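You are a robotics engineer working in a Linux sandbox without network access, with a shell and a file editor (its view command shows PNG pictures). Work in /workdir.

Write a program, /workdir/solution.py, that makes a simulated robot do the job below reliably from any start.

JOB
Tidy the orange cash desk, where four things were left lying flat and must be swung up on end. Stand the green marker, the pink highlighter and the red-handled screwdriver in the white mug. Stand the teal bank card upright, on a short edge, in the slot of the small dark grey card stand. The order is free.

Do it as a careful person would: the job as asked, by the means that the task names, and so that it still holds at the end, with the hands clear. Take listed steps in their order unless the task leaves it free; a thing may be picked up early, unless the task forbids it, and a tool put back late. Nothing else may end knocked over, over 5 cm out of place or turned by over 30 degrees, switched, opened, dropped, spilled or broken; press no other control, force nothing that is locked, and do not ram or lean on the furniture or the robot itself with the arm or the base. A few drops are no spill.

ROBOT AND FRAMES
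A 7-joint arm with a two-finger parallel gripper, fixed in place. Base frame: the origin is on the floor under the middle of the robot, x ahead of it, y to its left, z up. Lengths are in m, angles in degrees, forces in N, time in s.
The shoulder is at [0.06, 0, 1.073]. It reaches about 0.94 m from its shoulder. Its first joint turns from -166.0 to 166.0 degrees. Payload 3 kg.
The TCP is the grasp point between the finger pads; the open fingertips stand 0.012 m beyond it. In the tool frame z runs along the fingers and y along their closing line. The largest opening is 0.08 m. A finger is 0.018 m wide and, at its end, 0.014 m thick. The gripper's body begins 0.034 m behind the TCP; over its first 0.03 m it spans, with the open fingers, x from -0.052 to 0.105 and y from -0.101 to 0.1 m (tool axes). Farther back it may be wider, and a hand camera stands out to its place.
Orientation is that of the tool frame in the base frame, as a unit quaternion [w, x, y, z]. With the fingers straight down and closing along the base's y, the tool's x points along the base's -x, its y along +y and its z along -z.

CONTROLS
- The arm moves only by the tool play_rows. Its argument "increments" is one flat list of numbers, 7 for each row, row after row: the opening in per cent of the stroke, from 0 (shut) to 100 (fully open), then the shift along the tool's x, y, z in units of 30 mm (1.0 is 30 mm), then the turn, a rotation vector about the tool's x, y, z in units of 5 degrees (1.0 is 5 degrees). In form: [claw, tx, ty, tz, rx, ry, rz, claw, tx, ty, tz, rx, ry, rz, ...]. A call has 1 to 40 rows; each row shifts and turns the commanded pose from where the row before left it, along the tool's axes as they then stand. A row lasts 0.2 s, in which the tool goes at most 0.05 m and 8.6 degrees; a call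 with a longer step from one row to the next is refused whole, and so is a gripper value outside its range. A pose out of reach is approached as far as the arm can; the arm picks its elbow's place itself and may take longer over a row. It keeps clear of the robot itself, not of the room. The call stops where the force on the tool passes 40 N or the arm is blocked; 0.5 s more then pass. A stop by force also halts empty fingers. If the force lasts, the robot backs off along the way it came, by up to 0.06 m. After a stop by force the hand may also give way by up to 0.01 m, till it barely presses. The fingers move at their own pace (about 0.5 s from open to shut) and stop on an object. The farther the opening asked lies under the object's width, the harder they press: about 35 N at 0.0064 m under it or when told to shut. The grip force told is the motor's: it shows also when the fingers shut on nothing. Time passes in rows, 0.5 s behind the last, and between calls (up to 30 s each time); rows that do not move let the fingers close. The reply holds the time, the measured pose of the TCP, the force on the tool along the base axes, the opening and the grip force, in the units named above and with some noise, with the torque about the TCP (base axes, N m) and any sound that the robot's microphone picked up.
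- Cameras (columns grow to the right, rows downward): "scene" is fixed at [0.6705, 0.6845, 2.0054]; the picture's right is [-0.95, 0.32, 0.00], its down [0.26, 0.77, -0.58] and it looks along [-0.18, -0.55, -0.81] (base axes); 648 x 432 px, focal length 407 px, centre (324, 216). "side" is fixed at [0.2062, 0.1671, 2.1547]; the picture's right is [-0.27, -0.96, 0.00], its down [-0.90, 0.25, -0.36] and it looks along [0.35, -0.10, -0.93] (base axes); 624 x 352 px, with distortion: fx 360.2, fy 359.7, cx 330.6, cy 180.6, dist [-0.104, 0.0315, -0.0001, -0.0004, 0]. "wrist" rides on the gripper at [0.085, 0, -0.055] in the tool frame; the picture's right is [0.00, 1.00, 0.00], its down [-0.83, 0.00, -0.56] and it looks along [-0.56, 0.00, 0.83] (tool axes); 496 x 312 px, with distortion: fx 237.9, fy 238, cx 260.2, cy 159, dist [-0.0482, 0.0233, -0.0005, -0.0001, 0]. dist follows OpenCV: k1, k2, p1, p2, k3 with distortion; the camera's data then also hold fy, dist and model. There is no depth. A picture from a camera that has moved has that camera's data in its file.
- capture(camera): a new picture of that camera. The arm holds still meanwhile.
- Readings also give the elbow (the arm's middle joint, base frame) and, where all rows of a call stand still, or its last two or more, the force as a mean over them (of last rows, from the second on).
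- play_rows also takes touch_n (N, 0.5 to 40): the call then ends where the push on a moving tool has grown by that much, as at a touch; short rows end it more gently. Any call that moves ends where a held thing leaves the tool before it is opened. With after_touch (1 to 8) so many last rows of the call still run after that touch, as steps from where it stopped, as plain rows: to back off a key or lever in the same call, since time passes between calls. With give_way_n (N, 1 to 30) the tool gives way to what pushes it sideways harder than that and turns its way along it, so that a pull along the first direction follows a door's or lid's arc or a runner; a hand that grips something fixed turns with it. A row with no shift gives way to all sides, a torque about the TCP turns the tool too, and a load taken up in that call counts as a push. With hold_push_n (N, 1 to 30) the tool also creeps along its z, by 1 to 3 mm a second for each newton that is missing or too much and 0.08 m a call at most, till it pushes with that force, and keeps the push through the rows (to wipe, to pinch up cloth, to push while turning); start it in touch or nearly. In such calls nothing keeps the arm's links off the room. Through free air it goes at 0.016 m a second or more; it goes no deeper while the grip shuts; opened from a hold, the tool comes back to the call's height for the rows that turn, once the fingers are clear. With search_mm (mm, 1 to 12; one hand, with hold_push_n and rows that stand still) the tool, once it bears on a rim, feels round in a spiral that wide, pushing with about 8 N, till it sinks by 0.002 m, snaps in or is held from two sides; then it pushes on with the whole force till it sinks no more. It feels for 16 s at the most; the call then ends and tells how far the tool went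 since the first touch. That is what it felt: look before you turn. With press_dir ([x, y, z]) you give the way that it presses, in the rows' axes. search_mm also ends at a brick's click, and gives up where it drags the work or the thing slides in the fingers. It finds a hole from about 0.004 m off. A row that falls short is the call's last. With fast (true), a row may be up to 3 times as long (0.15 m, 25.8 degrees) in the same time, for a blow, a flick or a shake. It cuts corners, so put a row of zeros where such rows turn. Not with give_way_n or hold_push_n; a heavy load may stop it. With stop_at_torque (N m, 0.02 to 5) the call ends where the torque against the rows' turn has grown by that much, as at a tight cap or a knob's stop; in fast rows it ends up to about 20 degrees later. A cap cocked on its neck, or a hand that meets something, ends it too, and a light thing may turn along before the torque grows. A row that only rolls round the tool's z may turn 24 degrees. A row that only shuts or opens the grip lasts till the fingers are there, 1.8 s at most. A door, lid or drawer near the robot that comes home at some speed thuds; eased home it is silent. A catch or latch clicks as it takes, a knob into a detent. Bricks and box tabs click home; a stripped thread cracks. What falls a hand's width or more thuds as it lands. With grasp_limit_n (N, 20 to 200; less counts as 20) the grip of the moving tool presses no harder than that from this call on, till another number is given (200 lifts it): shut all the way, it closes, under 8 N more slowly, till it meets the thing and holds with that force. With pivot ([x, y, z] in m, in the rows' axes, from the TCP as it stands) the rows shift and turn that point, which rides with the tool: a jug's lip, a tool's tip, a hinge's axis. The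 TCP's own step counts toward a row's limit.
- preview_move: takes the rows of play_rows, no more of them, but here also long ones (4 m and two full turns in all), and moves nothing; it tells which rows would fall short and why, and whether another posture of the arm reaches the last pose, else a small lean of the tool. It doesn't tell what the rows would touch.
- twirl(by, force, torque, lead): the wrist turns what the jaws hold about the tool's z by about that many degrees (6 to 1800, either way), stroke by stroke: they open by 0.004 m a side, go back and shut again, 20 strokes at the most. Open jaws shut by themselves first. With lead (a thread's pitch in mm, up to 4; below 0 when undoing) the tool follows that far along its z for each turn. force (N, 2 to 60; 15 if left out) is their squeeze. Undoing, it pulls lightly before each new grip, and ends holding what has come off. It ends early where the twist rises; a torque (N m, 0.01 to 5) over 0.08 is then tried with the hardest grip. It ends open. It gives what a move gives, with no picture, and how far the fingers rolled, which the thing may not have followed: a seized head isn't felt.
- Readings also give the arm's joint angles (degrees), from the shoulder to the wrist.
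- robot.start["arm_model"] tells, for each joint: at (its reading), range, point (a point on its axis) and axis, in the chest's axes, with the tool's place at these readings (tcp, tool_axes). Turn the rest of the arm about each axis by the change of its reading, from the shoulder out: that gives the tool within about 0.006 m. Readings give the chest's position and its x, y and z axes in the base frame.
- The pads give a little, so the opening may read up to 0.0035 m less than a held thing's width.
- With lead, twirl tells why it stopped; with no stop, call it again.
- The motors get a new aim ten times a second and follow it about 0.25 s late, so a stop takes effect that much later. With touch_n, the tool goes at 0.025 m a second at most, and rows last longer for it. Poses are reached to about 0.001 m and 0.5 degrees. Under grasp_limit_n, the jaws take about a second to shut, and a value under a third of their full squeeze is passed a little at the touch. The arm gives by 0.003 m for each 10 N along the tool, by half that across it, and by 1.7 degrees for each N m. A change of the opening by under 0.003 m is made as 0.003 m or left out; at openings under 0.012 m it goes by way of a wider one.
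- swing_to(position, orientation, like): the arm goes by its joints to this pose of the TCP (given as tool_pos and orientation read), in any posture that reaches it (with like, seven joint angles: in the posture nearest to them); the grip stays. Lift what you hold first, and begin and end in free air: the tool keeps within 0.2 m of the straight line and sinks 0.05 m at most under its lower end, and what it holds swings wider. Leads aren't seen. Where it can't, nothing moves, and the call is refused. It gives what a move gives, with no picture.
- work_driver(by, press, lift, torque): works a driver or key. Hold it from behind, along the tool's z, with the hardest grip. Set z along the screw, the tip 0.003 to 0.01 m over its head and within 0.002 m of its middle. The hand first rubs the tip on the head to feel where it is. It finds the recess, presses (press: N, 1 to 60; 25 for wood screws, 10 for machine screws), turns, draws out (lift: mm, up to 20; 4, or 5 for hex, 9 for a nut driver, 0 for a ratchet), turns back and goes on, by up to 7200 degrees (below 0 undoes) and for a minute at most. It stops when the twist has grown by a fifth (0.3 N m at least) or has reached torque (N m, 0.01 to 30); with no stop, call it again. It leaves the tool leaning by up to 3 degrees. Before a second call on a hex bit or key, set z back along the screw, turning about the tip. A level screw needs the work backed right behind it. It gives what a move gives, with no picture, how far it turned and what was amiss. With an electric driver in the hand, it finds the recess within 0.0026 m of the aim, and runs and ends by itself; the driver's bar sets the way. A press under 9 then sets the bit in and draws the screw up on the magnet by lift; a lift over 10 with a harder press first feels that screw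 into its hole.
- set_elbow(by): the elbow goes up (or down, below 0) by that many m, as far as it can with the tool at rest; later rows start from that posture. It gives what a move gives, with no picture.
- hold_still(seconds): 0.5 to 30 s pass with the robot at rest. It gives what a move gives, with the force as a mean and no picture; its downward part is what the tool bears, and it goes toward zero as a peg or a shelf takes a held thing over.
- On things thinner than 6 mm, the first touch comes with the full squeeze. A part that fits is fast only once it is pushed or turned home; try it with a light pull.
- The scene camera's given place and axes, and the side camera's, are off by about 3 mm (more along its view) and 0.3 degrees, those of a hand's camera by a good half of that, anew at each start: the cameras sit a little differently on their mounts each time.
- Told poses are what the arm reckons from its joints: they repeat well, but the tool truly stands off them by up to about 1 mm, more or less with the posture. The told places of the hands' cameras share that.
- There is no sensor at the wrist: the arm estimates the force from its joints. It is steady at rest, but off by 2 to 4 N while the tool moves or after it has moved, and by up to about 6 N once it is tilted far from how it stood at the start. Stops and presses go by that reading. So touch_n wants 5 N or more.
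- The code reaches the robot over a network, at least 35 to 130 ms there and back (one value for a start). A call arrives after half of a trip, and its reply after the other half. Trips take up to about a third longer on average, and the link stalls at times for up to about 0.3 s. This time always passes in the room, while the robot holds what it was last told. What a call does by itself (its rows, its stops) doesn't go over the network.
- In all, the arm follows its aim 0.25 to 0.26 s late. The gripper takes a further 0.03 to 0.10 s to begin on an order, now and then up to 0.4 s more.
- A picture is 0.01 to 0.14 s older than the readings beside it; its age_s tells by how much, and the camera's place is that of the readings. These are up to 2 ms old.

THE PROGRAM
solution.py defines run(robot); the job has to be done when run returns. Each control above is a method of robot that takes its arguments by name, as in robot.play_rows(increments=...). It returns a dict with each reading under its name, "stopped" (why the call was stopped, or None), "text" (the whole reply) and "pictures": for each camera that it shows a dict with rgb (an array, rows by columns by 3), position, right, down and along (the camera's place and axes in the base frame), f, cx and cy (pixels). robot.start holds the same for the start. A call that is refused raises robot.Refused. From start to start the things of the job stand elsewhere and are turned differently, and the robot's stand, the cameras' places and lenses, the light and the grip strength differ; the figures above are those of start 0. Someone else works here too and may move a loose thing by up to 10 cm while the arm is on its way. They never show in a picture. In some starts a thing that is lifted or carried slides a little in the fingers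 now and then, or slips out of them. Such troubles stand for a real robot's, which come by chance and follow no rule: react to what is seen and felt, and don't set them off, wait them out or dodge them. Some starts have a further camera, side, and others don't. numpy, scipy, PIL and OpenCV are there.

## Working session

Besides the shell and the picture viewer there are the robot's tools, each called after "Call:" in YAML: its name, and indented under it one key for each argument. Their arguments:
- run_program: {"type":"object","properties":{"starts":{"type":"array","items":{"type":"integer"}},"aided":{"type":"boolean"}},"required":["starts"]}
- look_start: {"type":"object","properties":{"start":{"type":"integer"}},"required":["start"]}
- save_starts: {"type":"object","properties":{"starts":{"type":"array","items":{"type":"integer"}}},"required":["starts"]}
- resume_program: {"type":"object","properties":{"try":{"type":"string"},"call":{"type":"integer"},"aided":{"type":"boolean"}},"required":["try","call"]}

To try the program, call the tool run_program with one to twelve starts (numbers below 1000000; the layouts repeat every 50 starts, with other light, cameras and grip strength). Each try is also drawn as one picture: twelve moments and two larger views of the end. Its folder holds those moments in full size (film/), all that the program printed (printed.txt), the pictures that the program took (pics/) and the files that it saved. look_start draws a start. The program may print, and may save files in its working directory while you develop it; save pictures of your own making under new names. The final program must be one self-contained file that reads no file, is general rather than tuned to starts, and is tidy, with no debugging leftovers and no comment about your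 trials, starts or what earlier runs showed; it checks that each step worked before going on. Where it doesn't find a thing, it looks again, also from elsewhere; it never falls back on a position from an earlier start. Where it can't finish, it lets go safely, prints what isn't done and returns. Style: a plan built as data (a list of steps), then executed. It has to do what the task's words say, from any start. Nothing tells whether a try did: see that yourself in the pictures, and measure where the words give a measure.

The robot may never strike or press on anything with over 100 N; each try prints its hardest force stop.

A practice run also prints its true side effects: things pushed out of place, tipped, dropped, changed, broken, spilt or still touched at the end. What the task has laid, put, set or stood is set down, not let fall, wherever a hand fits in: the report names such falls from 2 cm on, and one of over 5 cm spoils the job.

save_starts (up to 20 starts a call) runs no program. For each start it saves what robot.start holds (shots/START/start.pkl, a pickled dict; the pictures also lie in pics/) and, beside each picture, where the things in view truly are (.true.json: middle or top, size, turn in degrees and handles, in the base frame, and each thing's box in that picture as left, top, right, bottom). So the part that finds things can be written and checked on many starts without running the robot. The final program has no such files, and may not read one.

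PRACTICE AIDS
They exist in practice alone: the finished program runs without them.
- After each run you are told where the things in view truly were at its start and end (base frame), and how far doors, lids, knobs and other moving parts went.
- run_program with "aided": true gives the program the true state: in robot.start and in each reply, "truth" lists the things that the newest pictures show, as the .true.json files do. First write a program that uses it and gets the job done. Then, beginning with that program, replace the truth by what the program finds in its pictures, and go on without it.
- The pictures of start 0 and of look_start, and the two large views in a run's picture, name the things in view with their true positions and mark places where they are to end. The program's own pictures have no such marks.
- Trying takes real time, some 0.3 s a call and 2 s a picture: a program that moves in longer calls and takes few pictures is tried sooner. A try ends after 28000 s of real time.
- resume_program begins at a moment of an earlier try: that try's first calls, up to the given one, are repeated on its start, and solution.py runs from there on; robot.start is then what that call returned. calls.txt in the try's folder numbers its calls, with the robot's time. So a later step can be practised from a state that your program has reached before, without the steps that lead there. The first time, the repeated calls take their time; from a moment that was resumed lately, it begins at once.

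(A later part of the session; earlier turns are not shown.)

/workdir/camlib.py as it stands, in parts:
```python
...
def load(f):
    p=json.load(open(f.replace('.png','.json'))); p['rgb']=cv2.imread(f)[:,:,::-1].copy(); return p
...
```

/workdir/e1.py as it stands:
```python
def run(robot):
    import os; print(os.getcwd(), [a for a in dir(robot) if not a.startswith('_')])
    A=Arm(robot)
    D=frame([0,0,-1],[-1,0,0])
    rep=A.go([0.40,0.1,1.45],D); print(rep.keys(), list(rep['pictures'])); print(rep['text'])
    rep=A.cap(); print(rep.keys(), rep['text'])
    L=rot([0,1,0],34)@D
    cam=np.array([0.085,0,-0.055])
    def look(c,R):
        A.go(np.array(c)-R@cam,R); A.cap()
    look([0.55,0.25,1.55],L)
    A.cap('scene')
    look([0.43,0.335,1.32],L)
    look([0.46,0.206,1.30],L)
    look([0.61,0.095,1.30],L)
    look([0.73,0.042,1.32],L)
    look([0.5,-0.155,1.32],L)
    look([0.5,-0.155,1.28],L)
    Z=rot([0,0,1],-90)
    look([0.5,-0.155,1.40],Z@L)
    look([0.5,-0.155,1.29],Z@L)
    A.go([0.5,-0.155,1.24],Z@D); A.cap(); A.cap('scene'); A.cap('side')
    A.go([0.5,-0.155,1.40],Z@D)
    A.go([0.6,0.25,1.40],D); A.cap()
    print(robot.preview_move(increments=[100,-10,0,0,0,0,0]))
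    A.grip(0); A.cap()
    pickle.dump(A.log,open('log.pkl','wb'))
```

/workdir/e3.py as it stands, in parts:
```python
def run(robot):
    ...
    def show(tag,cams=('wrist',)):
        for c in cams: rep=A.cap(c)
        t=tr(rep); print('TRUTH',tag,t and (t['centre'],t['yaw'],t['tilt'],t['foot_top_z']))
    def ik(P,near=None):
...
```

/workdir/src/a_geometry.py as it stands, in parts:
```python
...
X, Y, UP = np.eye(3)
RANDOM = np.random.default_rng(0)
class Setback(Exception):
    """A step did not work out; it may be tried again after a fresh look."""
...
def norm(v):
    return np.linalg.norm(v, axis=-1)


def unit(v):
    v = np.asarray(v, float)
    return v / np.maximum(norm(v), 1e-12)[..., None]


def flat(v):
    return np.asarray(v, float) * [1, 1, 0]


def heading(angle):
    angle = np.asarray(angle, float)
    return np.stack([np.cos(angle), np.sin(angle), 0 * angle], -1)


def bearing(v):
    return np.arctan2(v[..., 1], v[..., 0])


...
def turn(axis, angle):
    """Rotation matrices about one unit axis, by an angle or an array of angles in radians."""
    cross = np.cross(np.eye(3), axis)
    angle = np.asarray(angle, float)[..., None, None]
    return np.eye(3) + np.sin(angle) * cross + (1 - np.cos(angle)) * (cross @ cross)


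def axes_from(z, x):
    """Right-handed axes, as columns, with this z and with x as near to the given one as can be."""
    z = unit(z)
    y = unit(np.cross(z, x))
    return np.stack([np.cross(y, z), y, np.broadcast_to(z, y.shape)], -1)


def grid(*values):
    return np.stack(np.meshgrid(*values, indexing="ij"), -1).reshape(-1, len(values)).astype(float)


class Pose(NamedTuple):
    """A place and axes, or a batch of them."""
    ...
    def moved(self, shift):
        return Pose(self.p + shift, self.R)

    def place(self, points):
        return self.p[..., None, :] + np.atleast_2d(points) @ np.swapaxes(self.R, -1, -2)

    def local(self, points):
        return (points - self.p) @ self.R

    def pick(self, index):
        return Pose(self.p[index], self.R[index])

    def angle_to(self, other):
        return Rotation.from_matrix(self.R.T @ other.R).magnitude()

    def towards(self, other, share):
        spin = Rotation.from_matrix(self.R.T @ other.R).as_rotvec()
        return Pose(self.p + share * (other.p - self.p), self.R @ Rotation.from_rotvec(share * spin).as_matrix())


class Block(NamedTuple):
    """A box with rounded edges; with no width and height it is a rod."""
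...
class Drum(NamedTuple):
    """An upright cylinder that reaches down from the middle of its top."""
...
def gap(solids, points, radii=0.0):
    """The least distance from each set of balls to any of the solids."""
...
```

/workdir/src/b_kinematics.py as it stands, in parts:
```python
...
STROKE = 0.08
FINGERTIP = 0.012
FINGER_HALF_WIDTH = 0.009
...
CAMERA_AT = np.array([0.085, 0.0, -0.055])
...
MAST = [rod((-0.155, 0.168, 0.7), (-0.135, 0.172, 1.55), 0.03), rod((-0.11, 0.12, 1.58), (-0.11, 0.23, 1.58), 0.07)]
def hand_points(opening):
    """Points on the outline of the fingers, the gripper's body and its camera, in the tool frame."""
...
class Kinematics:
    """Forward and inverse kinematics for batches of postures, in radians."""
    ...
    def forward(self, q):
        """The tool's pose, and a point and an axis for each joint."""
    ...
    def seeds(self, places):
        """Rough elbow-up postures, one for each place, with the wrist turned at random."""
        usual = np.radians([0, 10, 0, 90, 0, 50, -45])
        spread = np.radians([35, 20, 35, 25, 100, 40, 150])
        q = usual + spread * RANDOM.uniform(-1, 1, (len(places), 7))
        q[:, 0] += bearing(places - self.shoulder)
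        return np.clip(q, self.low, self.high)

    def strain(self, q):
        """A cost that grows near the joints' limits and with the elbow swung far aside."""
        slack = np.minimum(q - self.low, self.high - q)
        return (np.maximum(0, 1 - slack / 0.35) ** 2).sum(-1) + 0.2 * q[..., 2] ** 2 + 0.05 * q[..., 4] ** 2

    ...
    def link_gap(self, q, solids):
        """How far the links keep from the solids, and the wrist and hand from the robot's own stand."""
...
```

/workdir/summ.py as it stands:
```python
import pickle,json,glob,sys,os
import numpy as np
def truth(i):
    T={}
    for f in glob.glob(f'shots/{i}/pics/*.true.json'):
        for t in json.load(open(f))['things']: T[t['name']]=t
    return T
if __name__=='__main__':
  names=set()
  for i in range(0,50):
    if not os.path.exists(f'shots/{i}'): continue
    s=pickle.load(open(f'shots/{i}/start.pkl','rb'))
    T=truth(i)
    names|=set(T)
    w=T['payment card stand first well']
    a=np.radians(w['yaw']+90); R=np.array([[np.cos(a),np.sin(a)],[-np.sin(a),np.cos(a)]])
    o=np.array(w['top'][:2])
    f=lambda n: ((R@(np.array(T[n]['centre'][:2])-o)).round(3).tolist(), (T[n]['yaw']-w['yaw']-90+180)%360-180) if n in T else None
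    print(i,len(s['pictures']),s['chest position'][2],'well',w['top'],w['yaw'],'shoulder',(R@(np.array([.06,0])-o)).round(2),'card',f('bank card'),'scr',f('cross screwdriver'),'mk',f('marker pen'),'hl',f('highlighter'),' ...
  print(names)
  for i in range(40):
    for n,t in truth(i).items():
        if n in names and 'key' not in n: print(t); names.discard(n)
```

View /workdir/v/m.png

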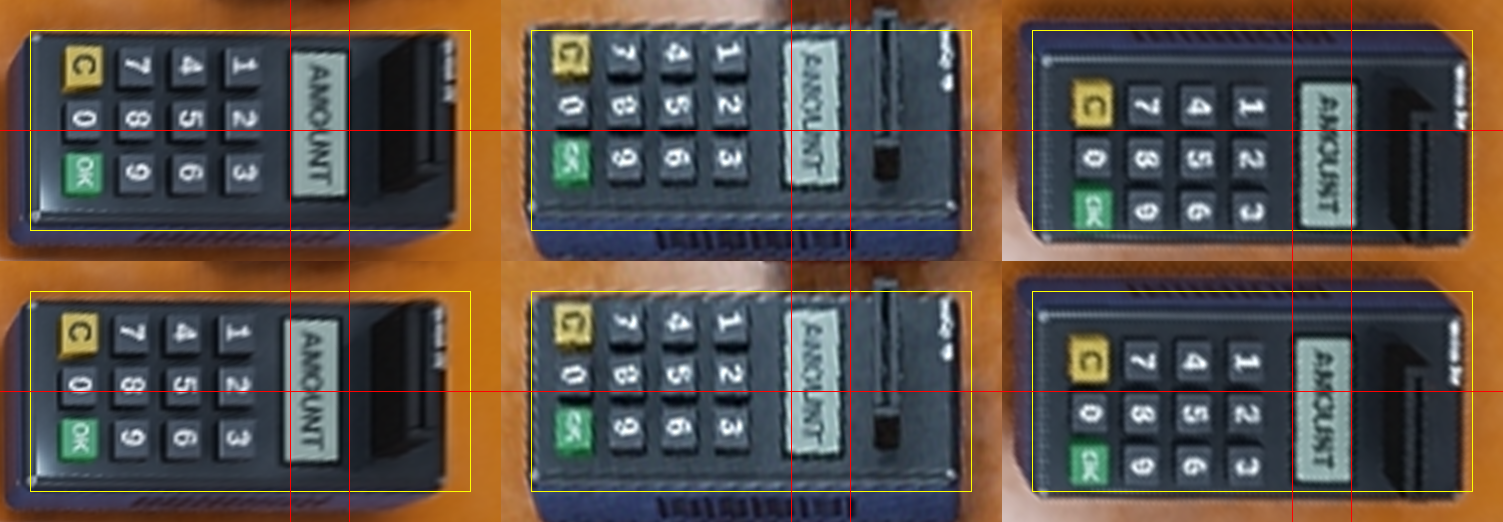

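```bash
cd /workdir && python3 - <<'E'
s=open('src/a_geometry.py').read()
s=s.replace('''    def pick(self, index):
''','''    def then(self, inner):
        """The pose that is `inner` as seen from this one."""
        return Pose(self.p + (self.R @ inner.p[..., None])[..., 0], self.R @ inner.R)

    def inverse(self):
        back = np.swapaxes(self.R, -1, -2)
        return Pose(-(back @ self.p[..., None])[..., 0], back)

    def ahead(self, distance):
        return self.moved(distance * self.R[..., 2])

    def pick(self, index):
''')
open('src/a_geometry.py','w').write(s)
E
cat > src/c_things.py <<'E'
# ---------------------------------------------------------------- the things and their sizes

DESK_TOP = 1.11
DESK_DEPTH, DESK_WIDTH = 0.598, 0.941
SHOWCASE_TOP = 1.05
MUG_RADIUS, MUG_BORE, MUG_HANDLE = 0.039, 0.035, 0.077
MUG_RIM, MUG_FLOOR = DESK_TOP + 0.095, DESK_TOP + 0.01
CARD_LENGTH, CARD_WIDTH = 0.086, 0.054
SLOT_LENGTH, SLOT_WIDTH = 0.056, 0.0033
SLOT_TOP, SLOT_FLOOR = DESK_TOP + 0.042, DESK_TOP + 0.012


def box(pose, x, y, z):
    """The block that spans these ranges along the pose's axes."""
    spans = np.array([x, y, z])
    return Block(Pose(pose.place(spans.mean(1))[0], pose.R), np.ptp(spans, axis=1) / 2)


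@dataclass(frozen=True)
class Stick:
    """A pen or screwdriver. Its pose is at its middle, with z along it."""
    name: str
    colour: str
    length: float
    radius: float
    heads: tuple
    bands: tuple

    def solids(self, pose):
        return [Block(pose, (0, 0, self.length / 2 - self.radius / 2), self.radius)]

    def balls(self):
        return np.outer(np.linspace(-1, 1, 9) * (self.length / 2 - self.radius / 2), UP), self.radius


class Card:
    """Its pose is at its middle, with z along its length and y across its faces."""
    name = "teal bank card"

    def solids(self, pose):
        return [Block(pose, (CARD_WIDTH / 2, 0, CARD_LENGTH / 2))]

    def balls(self):
        return grid((-0.5, 0, 0.5), [0], (-0.5, 0, 0.5)) * (CARD_WIDTH, 0, CARD_LENGTH), 0.0


class Mug:
    """Its pose is at the middle of its foot, with x towards its handle."""
    name = "white mug"

    def solids(self, pose):
        return [Drum(flat(pose.p) + MUG_RIM * UP, MUG_RADIUS), box(pose, (0, MUG_HANDLE), (-0.008, 0.008), (0, 0.088))]


class Stand:
    """Its pose is at the middle of its foot, with x along its slot."""
    name = "card stand"

    def solids(self, pose):
        return [box(pose, (-0.04, 0.04), (-0.025, 0.025), (0, SLOT_FLOOR - DESK_TOP)),
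                box(pose, (-0.0315, 0.0315), (-0.0055, 0.0055), (0, SLOT_TOP - DESK_TOP))]


class Terminal:
    """Its pose is at the middle of its foot, with x from its keys to its card reader."""
    name = "card terminal"

    def solids(self, pose):
        return [box(pose, (-0.11, 0.11), (-0.05, 0.05), (0, 0.04)),
                box(pose, (-0.094, 0.006), (-0.037, 0.037), (0, 0.047)),
                box(pose, (0.067, 0.085), (-0.035, 0.035), (0, 0.062))]


class Sign:
    """Its pose is at the middle of its foot, with x along its board."""
    name = "sign"

    def solids(self, pose):
        return [box(pose, (-0.07, 0.07), (-0.03, 0.03), (0, 0.012)), box(pose, (-0.07, 0.07), (-0.005, 0.005), (0, 0.11))]


class Desk:
    """Its pose is at the middle of the top's edge that faces the robot, with x into the desk."""
    name = "orange desk"

    def solids(self, pose):
        half, lower = DESK_WIDTH / 2, SHOWCASE_TOP - DESK_TOP
        showcases = [box(pose, (-1.2, -0.02), (0.148, 0.62), (-1, lower)), box(pose, (0, 0.7), (-1.6, -half), (-1, lower))]
        return [box(pose, (0, DESK_DEPTH), (-half, half), (-1, 0))] + showcases


MARKER = Stick("green marker", "green", 0.135, 0.009, (1, -1), ())
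HIGHLIGHTER = Stick("pink highlighter", "pink", 0.122, 0.0085, (1, -1), ())
SCREWDRIVER = Stick("red-handled screwdriver", "red", 0.143, 0.0075, (-1,), ())
STICKS = (HIGHLIGHTER, MARKER, SCREWDRIVER)
CARD, MUG, STAND, TERMINAL, SIGN, DESK = Card(), Mug(), Stand(), Terminal(), Sign(), Desk()


class Scene(dict):
    """Where each thing was seen last; what the hand holds is not in it."""

    def solids(self, but=()):
        return [solid for thing, pose in self.items() if thing not in but for solid in thing.solids(pose)]

    def inland(self, points):
        """How far the points are from the nearest edge of the desk; below zero they are beyond it."""
        x, y, _ = np.moveaxis(self[DESK].local(points), -1, 0)
        return np.minimum(np.minimum(x, DESK_DEPTH - x), DESK_WIDTH / 2 - np.abs(y))


E
cat > src/d_arm.py <<'E'
# ---------------------------------------------------------------- moving the arm

class Options(NamedTuple):
    """Ways to go through a chain of poses: the candidate each belongs to, its first and last posture, its cost."""
    index: np.ndarray
    first: np.ndarray
    last: np.ndarray
    cost: np.ndarray


def travel(a, b):
    """The cost of going from one posture to another."""
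    return ((a - b) ** 2 * (0.3, 0.2, 0.3, 0.1, 0.12, 0.1, 0.06)).sum(-1)


class Arm:
    def __init__(self, robot, scene):
        self.robot, self.scene, self.model = robot, scene, Kinematics(robot.start)
        self.opening = STROKE
        self.load = self.hold = None
        self.read(robot.start)

    def read(self, reply, aim=None):
        """Takes in the readings. Rows go on from the pose that was aimed at, or else from the measured one."""
        self.tool = Pose(np.array(reply["tool_pos"]), Rotation.from_quat(np.roll(reply["orientation"], -1)).as_matrix())
        self.q = np.radians(reply["joint angles"])
        self.width, self.squeeze, self.stopped = reply["gripper_width"], reply["grasp_force"], reply.get("stopped")
        self.force = np.array(reply["wrist_force"])
        arrived = aim is not None and not self.stopped and norm(self.tool.p - aim.p) < 0.004 and self.tool.angle_to(aim) < 0.04
        self.aim = aim if arrived else self.tool
        return arrived

    def follow(self, path, pace=0.02, **guards):
        """Goes along (pose, opening) pairs, by `pace` metres a row at most, and tells whether it arrived."""
        rows, here = [], self.aim
        for goal, self.opening in path:
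            start = here
            count = int(np.ceil(max(norm(goal.p - start.p) / pace, start.angle_to(goal) / min(0.13, 15 * pace), 1e-9)))
            for share in np.arange(1, count + 1) / count:
                there = start.towards(goal, share)
                step = here.inverse().then(there)
                spin = Rotation.from_matrix(step.R).as_rotvec(degrees=True)
                rows.append([100 * self.opening / STROKE, *step.p / 0.03, *spin / 5])
                here = there
        for first in range(0, len(rows), 40):
            reply = self.robot.play_rows(increments=np.ravel(rows[first:first + 40]).tolist(), **guards)
            if reply["stopped"]:
                break
        return self.read(reply, here)

    def move(self, *poses, pace=0.02, **guards):
        if not self.follow([(pose, self.opening) for pose in poses], pace, **guards):
            raise Setback(f"the hand did not get where it should ({self.stopped or 'it fell short'})")

    def feel(self, *poses, pace=0.002):
        """Goes slowly through the poses and tells whether it touched something on the way."""
        self.follow([(pose, self.opening) for pose in poses], pace, touch_n=5.5)
        return bool(self.stopped)

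    def grip(self, opening):
        self.follow([(self.aim, opening)])

    def clearance(self, q):
        """How far the arm, the hand and its load keep from everything in these postures."""
        solids, tool = self.scene.solids(), self.model.forward(q)[0]
        least = np.minimum(self.model.link_gap(q, solids), gap(solids, tool.place(hand_points(self.opening)[::2])))
        if self.load:
            centres, radius = self.load.balls()
            least = np.minimum(least, gap(solids + MAST, tool.then(self.hold).place(centres), radius))
        return least

    def options(self, chain, usable, tries=1):
        """Postures for the usable candidates of a chain of batched poses, which the tool passes in straight moves."""
        index = np.repeat(np.flatnonzero(usable), tries)
        q = self.model.seeds(chain[0].p[index])
        q[RANDOM.random(len(q)) < 0.2] = self.q
        solids, first, cost = self.scene.solids(), None, np.zeros(len(q))
        for poses in chain:
            after, ok = self.model.inverse(poses.pick(index), q)
            room = self.model.link_gap(after, solids)
            ok &= room > 0.012
            if first is None:
                first = after
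            else:
                ok &= np.abs(after - q).max(1, initial=0) < 0.7
            cost = np.maximum(cost, self.model.strain(after) + 30 * np.maximum(0, 0.04 - room))
            index, q, first, cost = index[ok], after[ok], first[ok], cost[ok]
        return Options(index, first, q, cost)

    def choose(self, chain, cost, tries=1, purpose="get there"):
        """The cheapest candidate that the arm can go through, and the posture in which it begins."""
        found = self.options(chain, np.isfinite(cost), tries)
        if not len(found.index):
            raise Setback(f"found no way to {purpose}")
        best = np.argmin(found.cost + cost[found.index] + travel(found.first, self.q))
        return found.index[best], found.first[best]

    def route(self, goal):
        """Postures that lead to the goal through free air, with any load kept over the desk as far as can be."""
        shares = np.linspace(0, 1, 5)[:, None]
        straight = self.q + shares * (goal - self.q)
        count = 4 * int(2 + np.abs(goal - self.q).max() * 1.5) + 1
        blend = np.maximum(0, 1 - 4 * np.abs(np.linspace(0, 1, count)[:, None] - shares.T))
        ends = self.clearance(np.array([self.q, goal]))
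        places = self.model.forward(np.array([self.q, goal]))[0].p

        def bent(bends):
            return np.clip(straight + np.pad(bends.reshape(-1, 3, 7), ((0, 0), (1, 1), (0, 0))),
                           np.minimum(self.model.low, straight), np.maximum(self.model.high, straight))

        def judge(bends):
            q = (blend @ bent(bends)).reshape(-1, 7)
            track = self.model.forward(q)[0].p.reshape(-1, count, 3)
            wanted = np.minimum(0.05, (ends + 0.2 * norm(track[:, :, None] - places)).min(2))
            lack = (wanted - self.clearance(q).reshape(-1, count)).max(1)
            cost = 150 * np.maximum(0, lack) + norm(np.diff(track, axis=1)).sum(1) + 0.03 * (bends ** 2).sum(1)
            if self.load:
                cost += 4 * np.maximum(0, 0.1 - self.scene.inland(track)).mean(1) + track[..., 2].mean(1)
            return cost, lack

        best = np.zeros((1, 21))
        cost, lack = judge(best)
        for attempt, spread in enumerate((0.3, 0.2, 0.1, 0.5, 0.3, 0.2, 0.1, 0.5, 0.3, 0.1)):
            if lack[0] < 0.008 and (attempt >= 3 or count < 16 or not self.load):
                break
            bends = RANDOM.normal(size=(30, 1, 7)) * [[0.75], [1], [0.75]] + 0.3 * RANDOM.normal(size=(30, 3, 7))
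            trials = np.vstack([best, best + spread * RANDOM.random((30, 1)) * bends.reshape(30, 21)])
            costs, lacks = judge(trials)
            best, lack = trials[[costs.argmin()]], lacks[[costs.argmin()]]
        if lack[0] > 0.02:
            raise Setback("found no free way for the arm")
        knots = bent(best)[0]
        return knots[1:] if best.any() else knots[-1:]

    def swing(self, goal):
        """Goes by the joints to a posture, in strokes of 45 degrees at most."""
        start = self.q
        for knot in self.route(goal):
            strokes = int(np.abs(knot - start).max() / np.radians(45)) + 1
            for q in np.linspace(start, knot, strokes + 1)[1:]:
                aim = self.model.forward(q)[0].pick(0)
                reply = self.robot.swing_to(position=aim.p.tolist(), like=np.degrees(q).tolist(),
                                            orientation=np.roll(Rotation.from_matrix(aim.R).as_quat(), 1).tolist())
                if not self.read(reply, aim):
                    raise Setback(f"the arm did not finish its swing ({self.stopped or 'it fell short'})")
            start = knot


E
cat > src/f_sticks.py <<'E'
# ---------------------------------------------------------------- planning for the pens and the screwdriver

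def lying_grasps(scene, stick, head, tilt, inset):
    """Tool poses on a lying stick, `inset` from its head and tilted back over it; below zero the camera trails."""
    pose = scene[stick]
    down = -head[:, None] * unit(flat(pose.R[:, 2]))
    side, lean = np.where(tilt < 0, -1, 1)[:, None], np.abs(tilt)[:, None]
    axes = axes_from(np.sin(lean) * down - np.cos(lean) * UP, side * down)
    height = DESK_TOP + 0.0015 + FINGERTIP * np.cos(lean) + FINGER_HALF_WIDTH * np.sin(lean)
    return Pose(flat(pose.p) - (stick.length / 2 - inset[:, None]) * down + height * UP, axes)


def mug_seats(scene, stick, hold):
    """Tool poses that stand a held stick in the mug, leaning towards the rim, one for each hold, and their costs."""
    count, centre = len(hold.p), flat(scene[MUG].p)
    head = np.sign(hold.inverse().p[:, 2:])
    outward = heading(RANDOM.uniform(-np.pi, np.pi, count))
    offset = RANDOM.uniform(0.003, 0.012, (count, 1))
    foot = centre + offset * outward + MUG_FLOOR * UP
    axis = unit((MUG_BORE - stick.radius - 0.004 - offset) * outward + (MUG_RIM - MUG_FLOOR) * UP)
    roll = heading(RANDOM.uniform(-np.pi, np.pi, count))
    standing = Pose(foot + stick.length / 2 * axis, axes_from(head * axis, roll))
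    seats = standing.then(hold.inverse())

    points = hand_points(2 * stick.radius + 0.01)
    room = np.minimum(gap(scene.solids(but=[stick]), seats.place(points[40:])),
                      gap(scene.solids(but=[stick, MUG]), seats.place(points[:40])))
    centres, radius = stick.balls()
    others = [solid for other in STICKS if other in scene and other is not stick for solid in other.solids(scene[other])]
    way_in = standing.place(centres)[:, :1] + np.outer(np.linspace(0, 0.15, 11), UP)
    spacing = gap(others, np.concatenate([standing.place(centres), way_in], 1), radius)
    cost = 60 * np.maximum(0, 0.025 - room) + 150 * np.maximum(0, 0.005 - spacing)
    return seats, outward, np.where((room > 0.008) & (spacing > -0.004), cost, np.inf)


def way_into_mug(scene, seats):
    """The chain of poses from above the mug and what stands in it, down to the seats and back out."""
    tops = [pose.p[2] + thing.length / 2 * abs(pose.R[2, 2]) for thing, pose in scene.items() if thing in STICKS]
    above = seats.moved((max(MUG_RIM + 0.03, *tops, 0) - MUG_FLOOR) * UP)
    return [above, seats, seats.ahead(-0.04).moved(0.03 * UP)]


def plan_pick(arm, scene, stick):
    """A grasp from which the stick can be stood in the mug: its head, tilt and inset, and the posture above it."""
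    deepest = min(0.03, stick.length - (MUG_RIM - MUG_FLOOR) - 0.023)
    head, tilt, inset = grid(stick.heads, np.radians([-30, -20, -10, -1, 1, 10, 20, 30, 38, 45]),
                             np.unique(np.minimum([0.02, 0.026], deepest))).T
    grasps = lying_grasps(scene, stick, head, tilt, inset)
    points = grasps.place(hand_points(2 * stick.radius + 0.014))
    room = np.minimum(gap(scene.solids(but=[stick]), points[:, 40:]), gap(scene.solids(but=[stick, DESK, CARD]), points[:, :40]))
    picks = arm.options([grasps.moved(0.06 * UP), grasps], room > 0.003, tries=14)
    pick_cost = picks.cost + 0.3 * travel(picks.first, arm.q) + 100 * np.maximum(0, 0.012 - room[picks.index])

    kinds = np.unique(picks.index)
    if not len(kinds):
        return None
    kind = RANDOM.choice(kinds, 2500)
    seats, outward, seat_cost = mug_seats(scene, stick, grasps.inverse().then(scene[stick]).pick(kind))
    facing = (seats.R[..., 2] * unit(flat(seats.p - arm.model.shoulder))).sum(1) > -0.1
    places = arm.options(way_into_mug(scene, seats), np.isfinite(seat_cost) & facing)
    total = pick_cost[:, None] + places.cost + seat_cost[places.index] + travel(picks.first[:, None], places.first)
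    total[picks.index[:, None] != kind[places.index]] = np.inf
    if not np.isfinite(total).any():
        return None
    i, j = np.unravel_index(total.argmin(), total.shape)
    k = picks.index[[i]]
    return (head[k], tilt[k], inset[k]), picks.first[i], (total.min(), pick_cost[i], places.cost[j], seat_cost[places.index[j]], room[k], places.first[j], len(places.index))


E
cat > devtruth.py <<'E'
def truth_pose(t):
    n=t['name']
    if n not in NAMES: return None
    c=np.array(t['centre']); y=np.radians(t['yaw'])
    if n in('marker pen','highlighter'): return Pose(c,axes_from(heading(y),UP))
    if n=='cross screwdriver': return Pose(c,axes_from(heading(y+np.pi/2),UP))
    if n=='bank card': return Pose(flat(c)+(DESK_TOP+0.0004)*UP,axes_from(heading(y+np.pi/2),heading(y)))
    if n=='mug': return Pose(flat(c)-0.019*heading(y)+DESK_TOP*UP,turn(UP,y))
    if n=='payment card stand': return Pose(flat(c)+DESK_TOP*UP,turn(UP,y))
NAMES={'marker pen':MARKER,'highlighter':HIGHLIGHTER,'cross screwdriver':SCREWDRIVER,'bank card':CARD,'mug':MUG,'payment card stand':STAND}
def truth_scene(things,scene=None):
    scene=Scene() if scene is None else scene
    for t in things:
        if t['name'] in NAMES: scene[NAMES[t['name']]]=truth_pose(t)
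        if t['name']=='payment card stand first well':
            F=Pose(flat(t['top'])+DESK_TOP*UP,turn(UP,np.radians(t['yaw']+90)))
            scene[STAND]=F.then(Pose(np.zeros(3),turn(UP,-np.pi/2)))
            scene[DESK]=F.then(Pose(np.array([-0.118,0.3725,0]),np.eye(3)))
            scene[TERMINAL]=F.then(Pose(np.array([0.03,0.15,0]),np.eye(3)))
            scene[SIGN]=F.then(Pose(np.array([0.30,0,0]),turn(UP,np.pi/2)))
    return scene
E
cat > t_plan.py <<'E'
import pickle,time,sys
for f in ('src/a_geometry.py','src/b_kinematics.py','src/c_things.py','src/d_arm.py','src/f_sticks.py','devtruth.py'): exec(compile(open(f).read(),f,'exec'))
from summ import truth
np.set_printoptions(suppress=True,linewidth=200,precision=2)
class R: pass
for i in map(int,sys.argv[1:]):
    r=R(); r.start=pickle.load(open(f'shots/{i}/start.pkl','rb'))
    sc=truth_scene(truth(i).values()); arm=Arm(r,sc)
    for s in STICKS:
        t=time.time(); out=plan_pick(arm,sc,s); t1=time.time()-t
        if out is None: print(i,s.colour,'NONE'); continue
        (h,ti,ins),q,info=out
        t=time.time(); kn=arm.route(q); n1=len(kn); t2=time.time()-t
        arm.q=q; arm.load=s; arm.hold=lying_grasps(sc,s,h,ti,ins).pick(0).inverse().then(sc.pop(s))
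        t=time.time(); kn=arm.route(info[5]); t3=time.time()-t
        arm.load=None; arm.q=info[5]
        print(i,s.colour,int(np.degrees(ti[0]).round()),np.array(info[:4]),int(info[4][0]*1000),np.degrees(q).astype(int),np.degrees(info[5]).astype(int),info[6],n1,len(kn),f'{t1:.1f} {t2:.1f} {t3:.1f}')
E
python3 t_plan.py 0 1 2 3 5 6 36
```

```text
0 pink -10 [1.44 0.69 0.17 0.  ] 6 [ 16   6 -10  96  -3  68  27] [ 38  25 -12  70 -86  34 -79] 166 1 4 0.8 0.0 0.3
0 green 38 [0.53 0.26 0.   0.  ] 19 [ 28  10 -12  87  17 117  24] [29 30 -6 57  3 36 10] 227 1 4 0.8 0.0 0.2
0 red -1 [1.35 0.47 0.24 0.  ] 8 [  0  -9  10 113   1  75   9] [ 3 29 24 68 98 34 72] 175 1 4 0.7 0.0 0.2
1 pink 30 [0.5  0.26 0.   0.  ] 25 [ 68  28  -8  64 -24  95 -74] [75 29 -3 61 -2 31 -6] 206 1 4 1.0 0.0 0.1
1 green 38 [0.34 0.1  0.01 0.  ] 19 [ 74  12  -1  85  20 114  33] [74 34 -8 50  2 45 12] 275 4 4 1.2 0.1 0.1
1 red -1 [1.44 0.63 0.21 0.05] 7 [ 44 -15  15 118   3  75  13] [49 24 22 73 94 38 68] 196 1 4 0.9 0.0 0.3
2 pink 30 [0.41 0.07 0.02 0.  ] 14 [45 16  2 84 29 74 95] [65 34 15 53 -6 40  7] 249 1 4 1.1 0.0 0.3
2 green 30 [0.39 0.12 0.02 0.  ] 28 [ 78  11   4  90 -31  74 -92] [ 72  22   6  73  15  22 -31] 274 4 4 1.1 0.1 0.1
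2 red -1 [1.37 0.46 0.25 0.  ] 8 [ 50 -13   9 117   2  75  14] [ 58  22  16  76 109  32  66] 191 1 4 1.0 0.0 0.3
3 pink -20 [0.63 0.13 0.13 0.  ] 18 [ 22  -3  20 112   1  51   0] [15 23 25 72 63 49 87] 303 1 4 1.2 0.0 0.3
3 green 30 [0.42 0.17 0.   0.  ] 28 [ 34   5   0  92  -4 111  -8] [42 28 -3 61  4 36  4] 305 1 4 1.2 0.0 0.1
3 red -1 [1.35 0.57 0.22 0.  ] 7 [  9  -8   6 112   0  75  15] [ 17  18  22  81 101  41  64] 229 1 4 0.7 0.0 0.2
5 pink 30 [0.41 0.15 0.02 0.  ] 28 [-30  34  -3  49  13 123  22] [-20  35 -16  51  13  41   6] 279 1 4 1.1 0.0 0.3
5 green 20 [0.58 0.16 0.01 0.  ] 39 [-14 -15   7 117 -14  89 -53] [-21  28  -5  67  17  18 -28] 241 1 4 1.1 0.0 0.1
5 red -1 [1.41 0.47 0.25 0.03] 8 [-30 -16  -7 120  -2  75   8] [-12  24 -12  73 -98  44 -68] 205 1 4 0.9 0.0 0.3
6 pink NONE
6 green 30 [0.31 0.08 0.02 0.  ] 27 [ 23  20   0  71  13 114  28] [ 27  13  -5  78 -21  43  32] 476 1 4 1.0 0.0 0.1
6 red -1 [1.18 0.38 0.18 0.08] 8 [22  3 -3 97  0 77 19] [  35    5   -3   98 -103   59  -63] 213 1 4 0.8 0.0 0.3
36 pink -20 [0.68 0.12 0.17 0.  ] 18 [-14   6 -12  99   7  55 -18] [  0  30 -28  66 -60  32 -91] 232 1 4 1.0 0.0 0.1
36 green 38 [0.64 0.14 0.02 0.  ] 19 [ -3 -10   6 117 -37  77 -77] [-13  28 -13  64  24  30 -24] 181 1 4 1.0 0.0 0.1
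36 red -1 [1.52 0.47 0.25 0.  ] 8 [-27 -16  -9 120  -2  75   8] [-24  26  -1  71 115  36  59] 160 1 4 0.9 0.0 0.4
```

```bash
cd /workdir && python3 t_plan.py $(seq 0 39) > v/plan.txt; grep NONE v/plan.txt; awk '{gsub(/\[/,"",$4); if ($4+0>1.55) print}' v/plan.txt; sed -n 1,12p runs/009_start16/calls.txt | cut -c1-200
```

```text
6 pink NONE
9 red -1 1.59 0.6 0.23 0. ] 7 [ 67 -14 -5 118 -1 75 17] [ 76 23 7 73 -110 40 -65] 84 1 4 0.6 0.0 0.2
10 pink 10 2.45 1.29 0.12 0.49] 9 [ -21 9 26 92 0 69 -202] [ 8 30 17 62 70 50 -95] 155 1 4 0.8 0.0 0.3
15 red -1 1.65 0.56 0.33 0. ] 7 [-38 -17 0 121 0 75 6] [-49 30 29 67 92 39 75] 102 1 4 0.6 0.0 0.2
18 pink -1 1.68 0.51 0.58 0. ] 7 [ 25 11 -16 88 3 80 -23] [ 49 8 3 96 -108 58 -66] 401 1 4 0.7 0.0 0.2
20 red -10 1.56 0.8 0.18 0. ] 4 [ 11 -12 4 118 -1 64 17] [ 4 23 16 73 87 35 90] 101 1 4 0.5 0.0 0.2
36 red -1 1.75 0.66 0.22 0. ] 8 [-32 -16 -5 120 -1 75 7] [ -11 32 -10 61 -102 30 -80] 141 1 4 0.6 0.0 0.2
39 red -1 1.82 0.58 0.23 0.12] 7 [ 32 -8 -15 112 -2 75 18] [ 48 41 -8 48 -91 29 -93] 44 1 4 0.7 0.0 0.3
1 1.0 s play_rows
2 2.8 s swing_to
3 3.8 s play_rows
4 3.9 s capture
5 5.2 s play_rows
6 6.0 s play_rows
7 8.3 s play_rows
8 9.1 s play_rows
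9 9.9 s play_rows
10 11.7 s play_rows
11 16.1 s play_rows
12 17.3 s play_rows
```

```bash
cd /workdir && cat > exp1.py <<'E'
import pickle, sys, time
LOG=[]
def viewpoint(arm, scene, target, distance=0.28):
    count=150
    slant=RANDOM.uniform(0,np.radians(50),(count,1))
    sight=np.sin(slant)*heading(bearing(target-arm.model.shoulder)+RANDOM.normal(0,0.8,count))-np.cos(slant)*UP
    axes=axes_from(sight,heading(RANDOM.uniform(-np.pi,np.pi,count)))@turn(Y,np.radians(24))
    poses=Pose(target-distance*sight-axes@CAMERA_AT,axes)
    room=gap(scene.solids(),poses.place(hand_points(arm.opening)))
    return arm.choose([poses],np.where(room>0.05,slant[:,0]**2,np.inf),2)[1]
def run(robot):
    sys.stdout=open('out.txt','w',buffering=1); np.set_printoptions(suppress=True,linewidth=200,precision=4)
    scene=truth_scene(robot.start['truth']); arm=Arm(robot,scene)
    def cap(tag,*cams):
        T={}
        for c in cams:
            r=robot.capture(camera=c); LOG.append(dict(tag=tag,cam=c,pic=r['pictures'][c],truth=r['truth'],q=arm.q,tool=tuple(arm.tool),width=arm.width))
            T.update({t['name']:t for t in r['truth']})
        return {NAMES[n]:t for n,t in T.items() if n in NAMES}
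    def slip(T,s):
        if s in T: return (np.array(T[s]['centre'])-arm.tool.then(arm.hold).p)*1000//1
    try:
      for s in STICKS:
        for attempt in range(3):
          try:
            arm.swing(viewpoint(arm,scene,scene[MUG].p+0.08*UP)); T=cap('mug','wrist','scene','side')
            for k in T:
                if k not in STICKS or T[k]['foot_top_z'][1]<1.15: scene[k]=truth_pose(T[k])
            out=plan_pick(arm,scene,s)
            if out is None: print(s.colour,'no plan'); break
            kind,q,info=out; print(s.colour,'tilt',np.degrees(kind[1]),kind[2])
            arm.grip(2*s.radius+0.014); arm.swing(q); g=lying_grasps(scene,s,*kind).pick(0)
            arm.move(g.moved(0.03*UP)); T=cap('pre '+s.colour,'wrist','scene')
            if s not in T or norm(truth_pose(T[s]).p-scene[s].p)>0.003: print('  MOVED',T.get(s),scene[s].p); arm.move(g.moved(0.06*UP)); continue
            if arm.feel(g,pace=0.004): print('  touch',arm.stopped,arm.tool.p-g.p)
            arm.grip(0); print('  width',arm.width,arm.squeeze)
            arm.load=s; arm.hold=arm.tool.inverse().then(scene.pop(s))
            arm.move(g.moved(0.06*UP)); T=cap('lift '+s.colour,'wrist'); print('  lifted',arm.width,slip(T,s))
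            if arm.width<0.005: print('  LOST'); arm.load=None; continue
            for k in range(3):
                hold=Pose(np.tile(arm.hold.p,(1500,1)),np.tile(arm.hold.R,(1500,1,1)))
                seats,outward,cost=mug_seats(scene,s,hold); chain=way_into_mug(scene,seats)
                want=heading(bearing(arm.model.shoulder-scene[MUG].p)+np.radians([130,-130,0][STICKS.index(s)]))
                i,q=arm.choose(chain,cost-(0.5 if s is not SCREWDRIVER else 0)*outward@want)
                above,seat,away=[c.pick(i) for c in chain]
                arm.swing(q); T=cap('above '+s.colour,'wrist','scene','side'); print('  above',arm.width,slip(T,s),np.degrees(arm.q).round())
                if MUG in T and norm(truth_pose(T[MUG]).p-scene[MUG].p)>0.003: print('  MUG MOVED',truth_pose(T[MUG]).p-scene[MUG].p); scene[MUG]=truth_pose(T[MUG]); continue
                break
            if arm.width<0.005: print('  LOST',T.get(s)); arm.load=None; continue
            t=arm.feel(seat.moved(-0.004*UP),pace=0.004); print('  seat',t,((arm.tool.p-seat.p)*1000).round(1),arm.force,arm.stopped)
            T=cap('seat '+s.colour,'wrist','scene'); print('  slip',slip(T,s),'mug',MUG in T and truth_pose(T[MUG]).p-scene[MUG].p, T[s]['foot_top_z'])
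            scene[s]=arm.tool.then(arm.hold); arm.grip(2*s.radius+0.01); arm.load=None
            arm.move(arm.aim.ahead(-0.03),away); T=cap('away '+s.colour,'wrist','scene'); print('  left',((T[s]['centre']-scene[s].p)*1000).round(),T[s]['foot_top_z'],T[s]['yaw'],T[s]['tilt'])
            break
          except (Setback,robot.Refused) as e: print('  SETBACK',e)
      arm.swing(viewpoint(arm,scene,scene[MUG].p+0.08*UP)); T=cap('mug','wrist','scene','side')
    finally: pickle.dump(LOG,open('log.pkl','wb'))
E
cat src/a_geometry.py src/b_kinematics.py src/c_things.py src/d_arm.py src/f_sticks.py devtruth.py exp1.py > solution.py
```

```text
(no output)
```

Call:
run_program:
  starts: [0,3,5]
  aided: true

```text
start 0: the program ran to its end; ended at 101 s after 96 calls; force stops 0; side effects: none; picture: runs/010_start0/film.png
truly, at the start (base frame, m): marker pen middle [0.459, 0.206, 1.119], turned 174.0 degrees; mug middle [0.831, 0.394, 1.157], turned 65.0 degrees; highlighter middle [0.73, 0.042, 1.118], turned 160.0 degrees; cross screwdriver middle [0.609, 0.095, 1.117], turned -90.0 degrees; bank card middle [0.437, 0.335, 1.11], turned -90.0 degrees; payment card stand first well top [0.5, -0.155, 1.122], turned -90.0 degrees
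truly, at the end (base frame, m): marker pen middle [0.821, 0.402, 1.184], turned -83.0 degrees; mug middle [0.831, 0.394, 1.157], turned 65.0 degrees; highlighter middle [0.827, 0.356, 1.178], turned -84.0 degrees; cross screwdriver middle [0.816, 0.38, 1.176], turned 102.0 degrees; bank card middle [0.437, 0.335, 1.11], turned -90.0 degrees; payment card stand first well top [0.5, -0.155, 1.122], turned -90.0 degrees
truly, parts that move: card terminal one key slides from 0 (shut) to 3 (open) mm: -0 at the start, -0 to -0 on the way, -0 at the end; card terminal four key slides from 0 (shut) to 3 (open) mm: -0 at the start, -0 to -0 on the way, -0 at the end; card terminal two key slides from 0 (shut) to 3 (open) mm: -0 at the start, -0 to -0 on the way, -0 at the end; card terminal seven key slides from 0 (shut) to 3 (open) mm: -0 at the start, -0 to -0 on the way, -0 at the end; card terminal five key slides from 0 (shut) to 3 (open) mm: -0 at the start, -0 to -0 on the way, -0 at the end; card terminal three key slides from 0 (shut) to 3 (open) mm: -0 at the start, -0 to -0 on the way, -0 at the end; card terminal clear key slides from 0 (shut) to 3 (open) mm: -0 at the start, -0 to -0 on the way, -0 at the end; card terminal eight key slides from 0 (shut) to 3 (open) mm: -0 at the start, -0 to -0 on the way, -0 at the end

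start 3: the program ran to its end; ended at 130 s after 121 calls; force stops 0; side effects: none; picture: runs/010_start3/film.png
truly, at the start (base frame, m): marker pen middle [0.429, 0.224, 1.119], turned 42.0 degrees; mug middle [0.679, 0.556, 1.157], turned 53.0 degrees; highlighter middle [0.534, 0.449, 1.118], turned -138.0 degrees; cross screwdriver middle [0.609, 0.145, 1.117], turned -90.0 degrees; bank card middle [0.437, 0.385, 1.11], turned -90.0 degrees; payment card stand first well top [0.5, -0.105, 1.122], turned -90.0 degrees; card terminal enter key middle [0.447, 0.019, 1.153], slid to -0.0 (shut 0.0, open 0.003); card terminal nine key middle [0.473, 0.019, 1.153], slid to -0.0 (shut 0.0, open 0.003); payment card stand middle [0.5, -0.105, 1.131], turned -90.0 degrees; card terminal zero key middle [0.447, 0.045, 1.153], slid to -0.0 (shut 0.0, open 0.003); card terminal six key middle [0.499, 0.019, 1.153], slid to -0.0 (shut 0.0, open 0.003); card terminal eight key middle [0.473, 0.045, 1.153], slid to -0.0 (shut 0.0, open 0.003); card terminal three key middle [0.525, 0.019, 1.153], slid to -0.0 (shut 0.0, open 0.003); card terminal five key middle [0.499, 0.045, 1.153], slid to -0.0 (shut 0.0, open 0.003); card terminal clear key middle [0.447, 0.071, 1.153], slid to -0.0 (shut 0.0, open 0.003); card terminal seven key middle [0.473, 0.071, 1.153], slid to -0.0 (shut 0.0, open 0.003)
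truly, at the end (base frame, m): marker pen middle [0.647, 0.55, 1.185], turned 151.0 degrees; mug middle [0.679, 0.556, 1.157], turned 53.0 degrees; highlighter middle [0.685, 0.531, 1.178], turned -38.0 degrees; cross screwdriver middle [0.713, 0.427, 1.117], turned -125.0 degrees; bank card middle [0.437, 0.385, 1.11], turned -90.0 degrees; payment card stand first well top [0.5, -0.105, 1.122], turned -90.0 degrees; card terminal one key middle [0.525, 0.071, 1.153], slid to -0.0 (shut 0.0, open 0.003); card terminal four key middle [0.499, 0.071, 1.153], slid to -0.0 (shut 0.0, open 0.003); card terminal seven key middle [0.473, 0.071, 1.153], slid to -0.0 (shut 0.0, open 0.003); card terminal two key middle [0.525, 0.045, 1.153], slid to -0.0 (shut 0.0, open 0.003)
truly, parts that move: card terminal enter key slides from 0 (shut) to 3 (open) mm: -0 at the start, -0 to -0 on the way, -0 at the end; card terminal nine key slides from 0 (shut) to 3 (open) mm: -0 at the start, -0 to -0 on the way, -0 at the end; card terminal zero key slides from 0 (shut) to 3 (open) mm: -0 at the start, -0 to -0 on the way, -0 at the end; card terminal six key slides from 0 (shut) to 3 (open) mm: -0 at the start, -0 to -0 on the way, -0 at the end; card terminal eight key slides from 0 (shut) to 3 (open) mm: -0 at the start, -0 to -0 on the way, -0 at the end; card terminal three key slides from 0 (shut) to 3 (open) mm: -0 at the start, -0 to -0 on the way, -0 at the end; card terminal five key slides from 0 (shut) to 3 (open) mm: -0 at the start, -0 to -0 on the way, -0 at the end; card terminal clear key slides from 0 (shut) to 3 (open) mm: -0 at the start, -0 to -0 on the way, -0 at the end

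start 5: the program ran to its end; ended at 108 s after 97 calls; force stops 0; side effects: none; picture: runs/010_start5/film.png
truly, at the start (base frame, m): marker pen middle [0.456, -0.134, 1.119], turned 48.0 degrees; mug middle [0.817, -0.383, 1.157], turned 30.0 degrees; highlighter middle [0.564, -0.247, 1.118], turned 128.0 degrees; cross screwdriver middle [0.462, -0.328, 1.117], turned -135.0 degrees; bank card middle [0.511, -0.037, 1.11], turned -135.0 degrees; payment card stand first well top [0.209, -0.428, 1.122], turned -135.0 degrees; card terminal clear key middle [0.296, -0.266, 1.153], slid to -0.0 (shut 0.0, open 0.003); card terminal seven key middle [0.314, -0.284, 1.153], slid to -0.0 (shut 0.0, open 0.003); card terminal four key middle [0.332, -0.303, 1.153], slid to -0.0 (shut 0.0, open 0.003); card terminal zero key middle [0.277, -0.284, 1.153], slid to -0.0 (shut 0.0, open 0.003); card terminal one key middle [0.351, -0.321, 1.153], slid to -0.0 (shut 0.0, open 0.003); card terminal eight key middle [0.296, -0.303, 1.153], slid to -0.0 (shut 0.0, open 0.003); card terminal five key middle [0.314, -0.321, 1.153], slid to -0.0 (shut 0.0, open 0.003); card terminal enter key middle [0.259, -0.303, 1.153], slid to -0.0 (shut 0.0, open 0.003); card terminal two key middle [0.332, -0.339, 1.153], slid to -0.0 (shut 0.0, open 0.003); card terminal nine key middle [0.277, -0.321, 1.153], slid to -0.0 (shut 0.0, open 0.003)
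truly, at the end (base frame, m): marker pen middle [0.803, -0.37, 1.185], turned 82.0 degrees; mug middle [0.817, -0.383, 1.157], turned 30.0 degrees; highlighter middle [0.8, -0.414, 1.178], turned 97.0 degrees; cross screwdriver middle [0.777, -0.387, 1.187], turned 91.0 degrees; bank card middle [0.511, -0.037, 1.11], turned -135.0 degrees; payment card stand first well top [0.209, -0.428, 1.122], turned -135.0 degrees; card terminal one key middle [0.351, -0.321, 1.153], slid to -0.0 (shut 0.0, open 0.003); card terminal two key middle [0.332, -0.339, 1.153], slid to -0.0 (shut 0.0, open 0.003); pay sign middle [0.421, -0.64, 1.153], turned -135.0 degrees; card terminal middle [0.336, -0.343, 1.141], turned -135.0 degrees; card terminal four key middle [0.332, -0.303, 1.153], slid to -0.0 (shut 0.0, open 0.003); card terminal three key middle [0.314, -0.358, 1.153], slid to -0.0 (shut 0.0, open 0.003); card terminal five key middle [0.314, -0.321, 1.153], slid to -0.0 (shut 0.0, open 0.003); cash desk upper drawer middle [0.691, -0.387, 0.926], slid to 0.0 (shut 0.0, open 0.328); card terminal seven key middle [0.314, -0.284, 1.153], slid to -0.0 (shut 0.0, open 0.003); card terminal six key middle [0.296, -0.339, 1.153], slid to -0.0 (shut 0.0, open 0.003)
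truly, parts that move: card terminal clear key slides from 0 (shut) to 3 (open) mm: -0 at the start, -0 to -0 on the way, -0 at the end; card terminal seven key slides from 0 (shut) to 3 (open) mm: -0 at the start, -0 to -0 on the way, -0 at the end; card terminal four key slides from 0 (shut) to 3 (open) mm: -0 at the start, -0 to -0 on the way, -0 at the end; card terminal zero key slides from 0 (shut) to 3 (open) mm: -0 at the start, -0 to -0 on the way, -0 at the end; card terminal one key slides from 0 (shut) to 3 (open) mm: -0 at the start, -0 to -0 on the way, -0 at the end; card terminal eight key slides from 0 (shut) to 3 (open) mm: -0 at the start, -0 to -0 on the way, -0 at the end; card terminal five key slides from 0 (shut) to 3 (open) mm: -0 at the start, -0 to -0 on the way, -0 at the end; card terminal enter key slides from 0 (shut) to 3 (open) mm: -0 at the start, -0 to -0 on the way, -0 at the end
```

```bash
cd /workdir; tail -n 50 runs/010*/out.txt | cut -c1-220
```

```text
==> runs/010_start0/out.txt <==
pink tilt [-10.] [0.014]
  width 0.016 35.0
  lifted 0.016 [0. 0. 0.]
  above 0.016 [-1. -2. -1.] [21. 29.  5. 66. 86. 23. 96.]
  seat False [-0.   1.8 -2.4] [-0.9  0.3  2.8] None
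  slip [-1. -1. -1.] mug [0. 0. 0.] [1.116, 1.24]
  left [ 1. -3. -0.] [1.116, 1.24] -83.0 97
green tilt [30.] [0.026]
  width 0.0156 35.0
  lifted 0.0156 [-1.  0.  0.]
  above 0.0156 [ 0.  0. -1.] [ 31.  40.  -0.  44. -28.  44.  25.]
  seat False [-0.4  0.8 -2.2] [ 0.6 -1.4  1.9] None
  slip [-1.  0.  0.] mug [0. 0. 0.] [1.116, 1.253]
  left [-1.  5. -1.] [1.116, 1.253] -83.0 88
red tilt [-10.] [0.026]
  width 0.0126 35.0
  lifted 0.0126 [-1.  0. -1.]
  above 0.0126 [ 0. -1.  0.] [ 36.  25. -12.  69. -92.  19. -83.]
  seat False [ 0.3  0.8 -3.6] [-0.3 -1.5  5.4] None
  slip [-1. -1.  0.] mug [0. 0. 0.] [1.116, 1.26]
  left [ 14.   2. -11.] [1.112, 1.241] 102.0 34

==> runs/010_start3/out.txt <==
pink tilt [30.] [0.014]
  width 0.016 34.7
  lifted 0.016 [0. 0. 0.]
  SETBACK the arm did not finish its swing (the held thing left the tool; the commanded pose is now the measured one)
pink tilt [30.] [0.014]
  width 0.016 34.9
  lifted 0.016 [ 0. -1.  0.]
  above 0.016 [ 0.  0. -2.] [ 34.  28.   3.  62.  41.  43. -37.]
  seat False [-0.9  1.  -0.4] [1.1 1.  4.8] None
  slip [ 0.  0. -2.] mug [0. 0. 0.] [1.116, 1.24]
  left [ 2. -3. -1.] [1.116, 1.239] -37.0 96
green tilt [38.] [0.02]
  width 0.0193 34.7
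  lifted 0.0202 [ 11.   9. -47.]
  SETBACK the arm did not finish its swing (the held thing left the tool; the commanded pose is now the measured one)
green tilt [30.] [0.02]
  width 0.0191 35.5
  lifted 0.0191 [-1. -2. -1.]
  above 0.0191 [ 0. -1. -1.] [ 59.  32. -11.  54. -54.  60.  66.]
  seat False [ 0.9 -1.2 -1.8] [-1.3  1.3  5.3] None
  slip [-1. -1. -1.] mug [0. 0. 0.] [1.116, 1.254]
  left [-4.  0. -0.] [1.116, 1.253] 151.0 100
red tilt [-1.] [0.02]
  width 0.0126 35.4
  lifted 0.0126 [-2. -1. -1.]
  SETBACK the arm did not finish its swing (the held thing left the tool; the commanded pose is now the measured one)
red no plan

==> runs/010_start5/out.txt <==
pink tilt [30.] [0.014]
  width 0.0148 30.9
  lifted 0.0148 [ 0. -1.  0.]
  above 0.0148 [-1.  0.  0.] [-29.  35.   0.  51.  -6.  41.  16.]
  seat True [-2.2 -0.6 -2.3] [ 1.5 -1.6 -0.9] stopped in row 30: the force on the tool changed by as much as was asked; the commanded pose now lies on the row's line, as far along as the tool got
  slip [-1.  0.  0.] mug [0. 0. 0.] [1.116, 1.24]
  left [-0. -3.  0.] [1.116, 1.24] 96.0 82
green tilt [30.] [0.02]
  width 0.0191 30.9
  lifted 0.0191 [0. 0. 0.]
  above 0.0191 [ 0. -1.  0.] [-18.  31.  -4.  57. -52.  47.  58.]
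  seat False [-0.2  0.3 -2.3] [ 1.4 -0.7  4.4] None
  slip [0. 0. 0.] mug [0. 0. 0.] [1.116, 1.254]
  left [1. 3. 0.] [1.116, 1.254] 82.0 97
red tilt [-1.] [0.026]
  width 0.0129 31.0
  lifted 0.0129 [-1.  0.  0.]
  above 0.0129 [ 0. -1. -1.] [-32.  22.  -1.  76. 114.  37.  64.]
  seat False [-1.5  1.2 -2.9] [-2.   0.4 -6.1] None
  slip [-1.  0.  0.] mug [0. 0. 0.] [1.116, 1.26]
  left [-2. -1. -1.] [1.115, 1.259] 91.0 11
```

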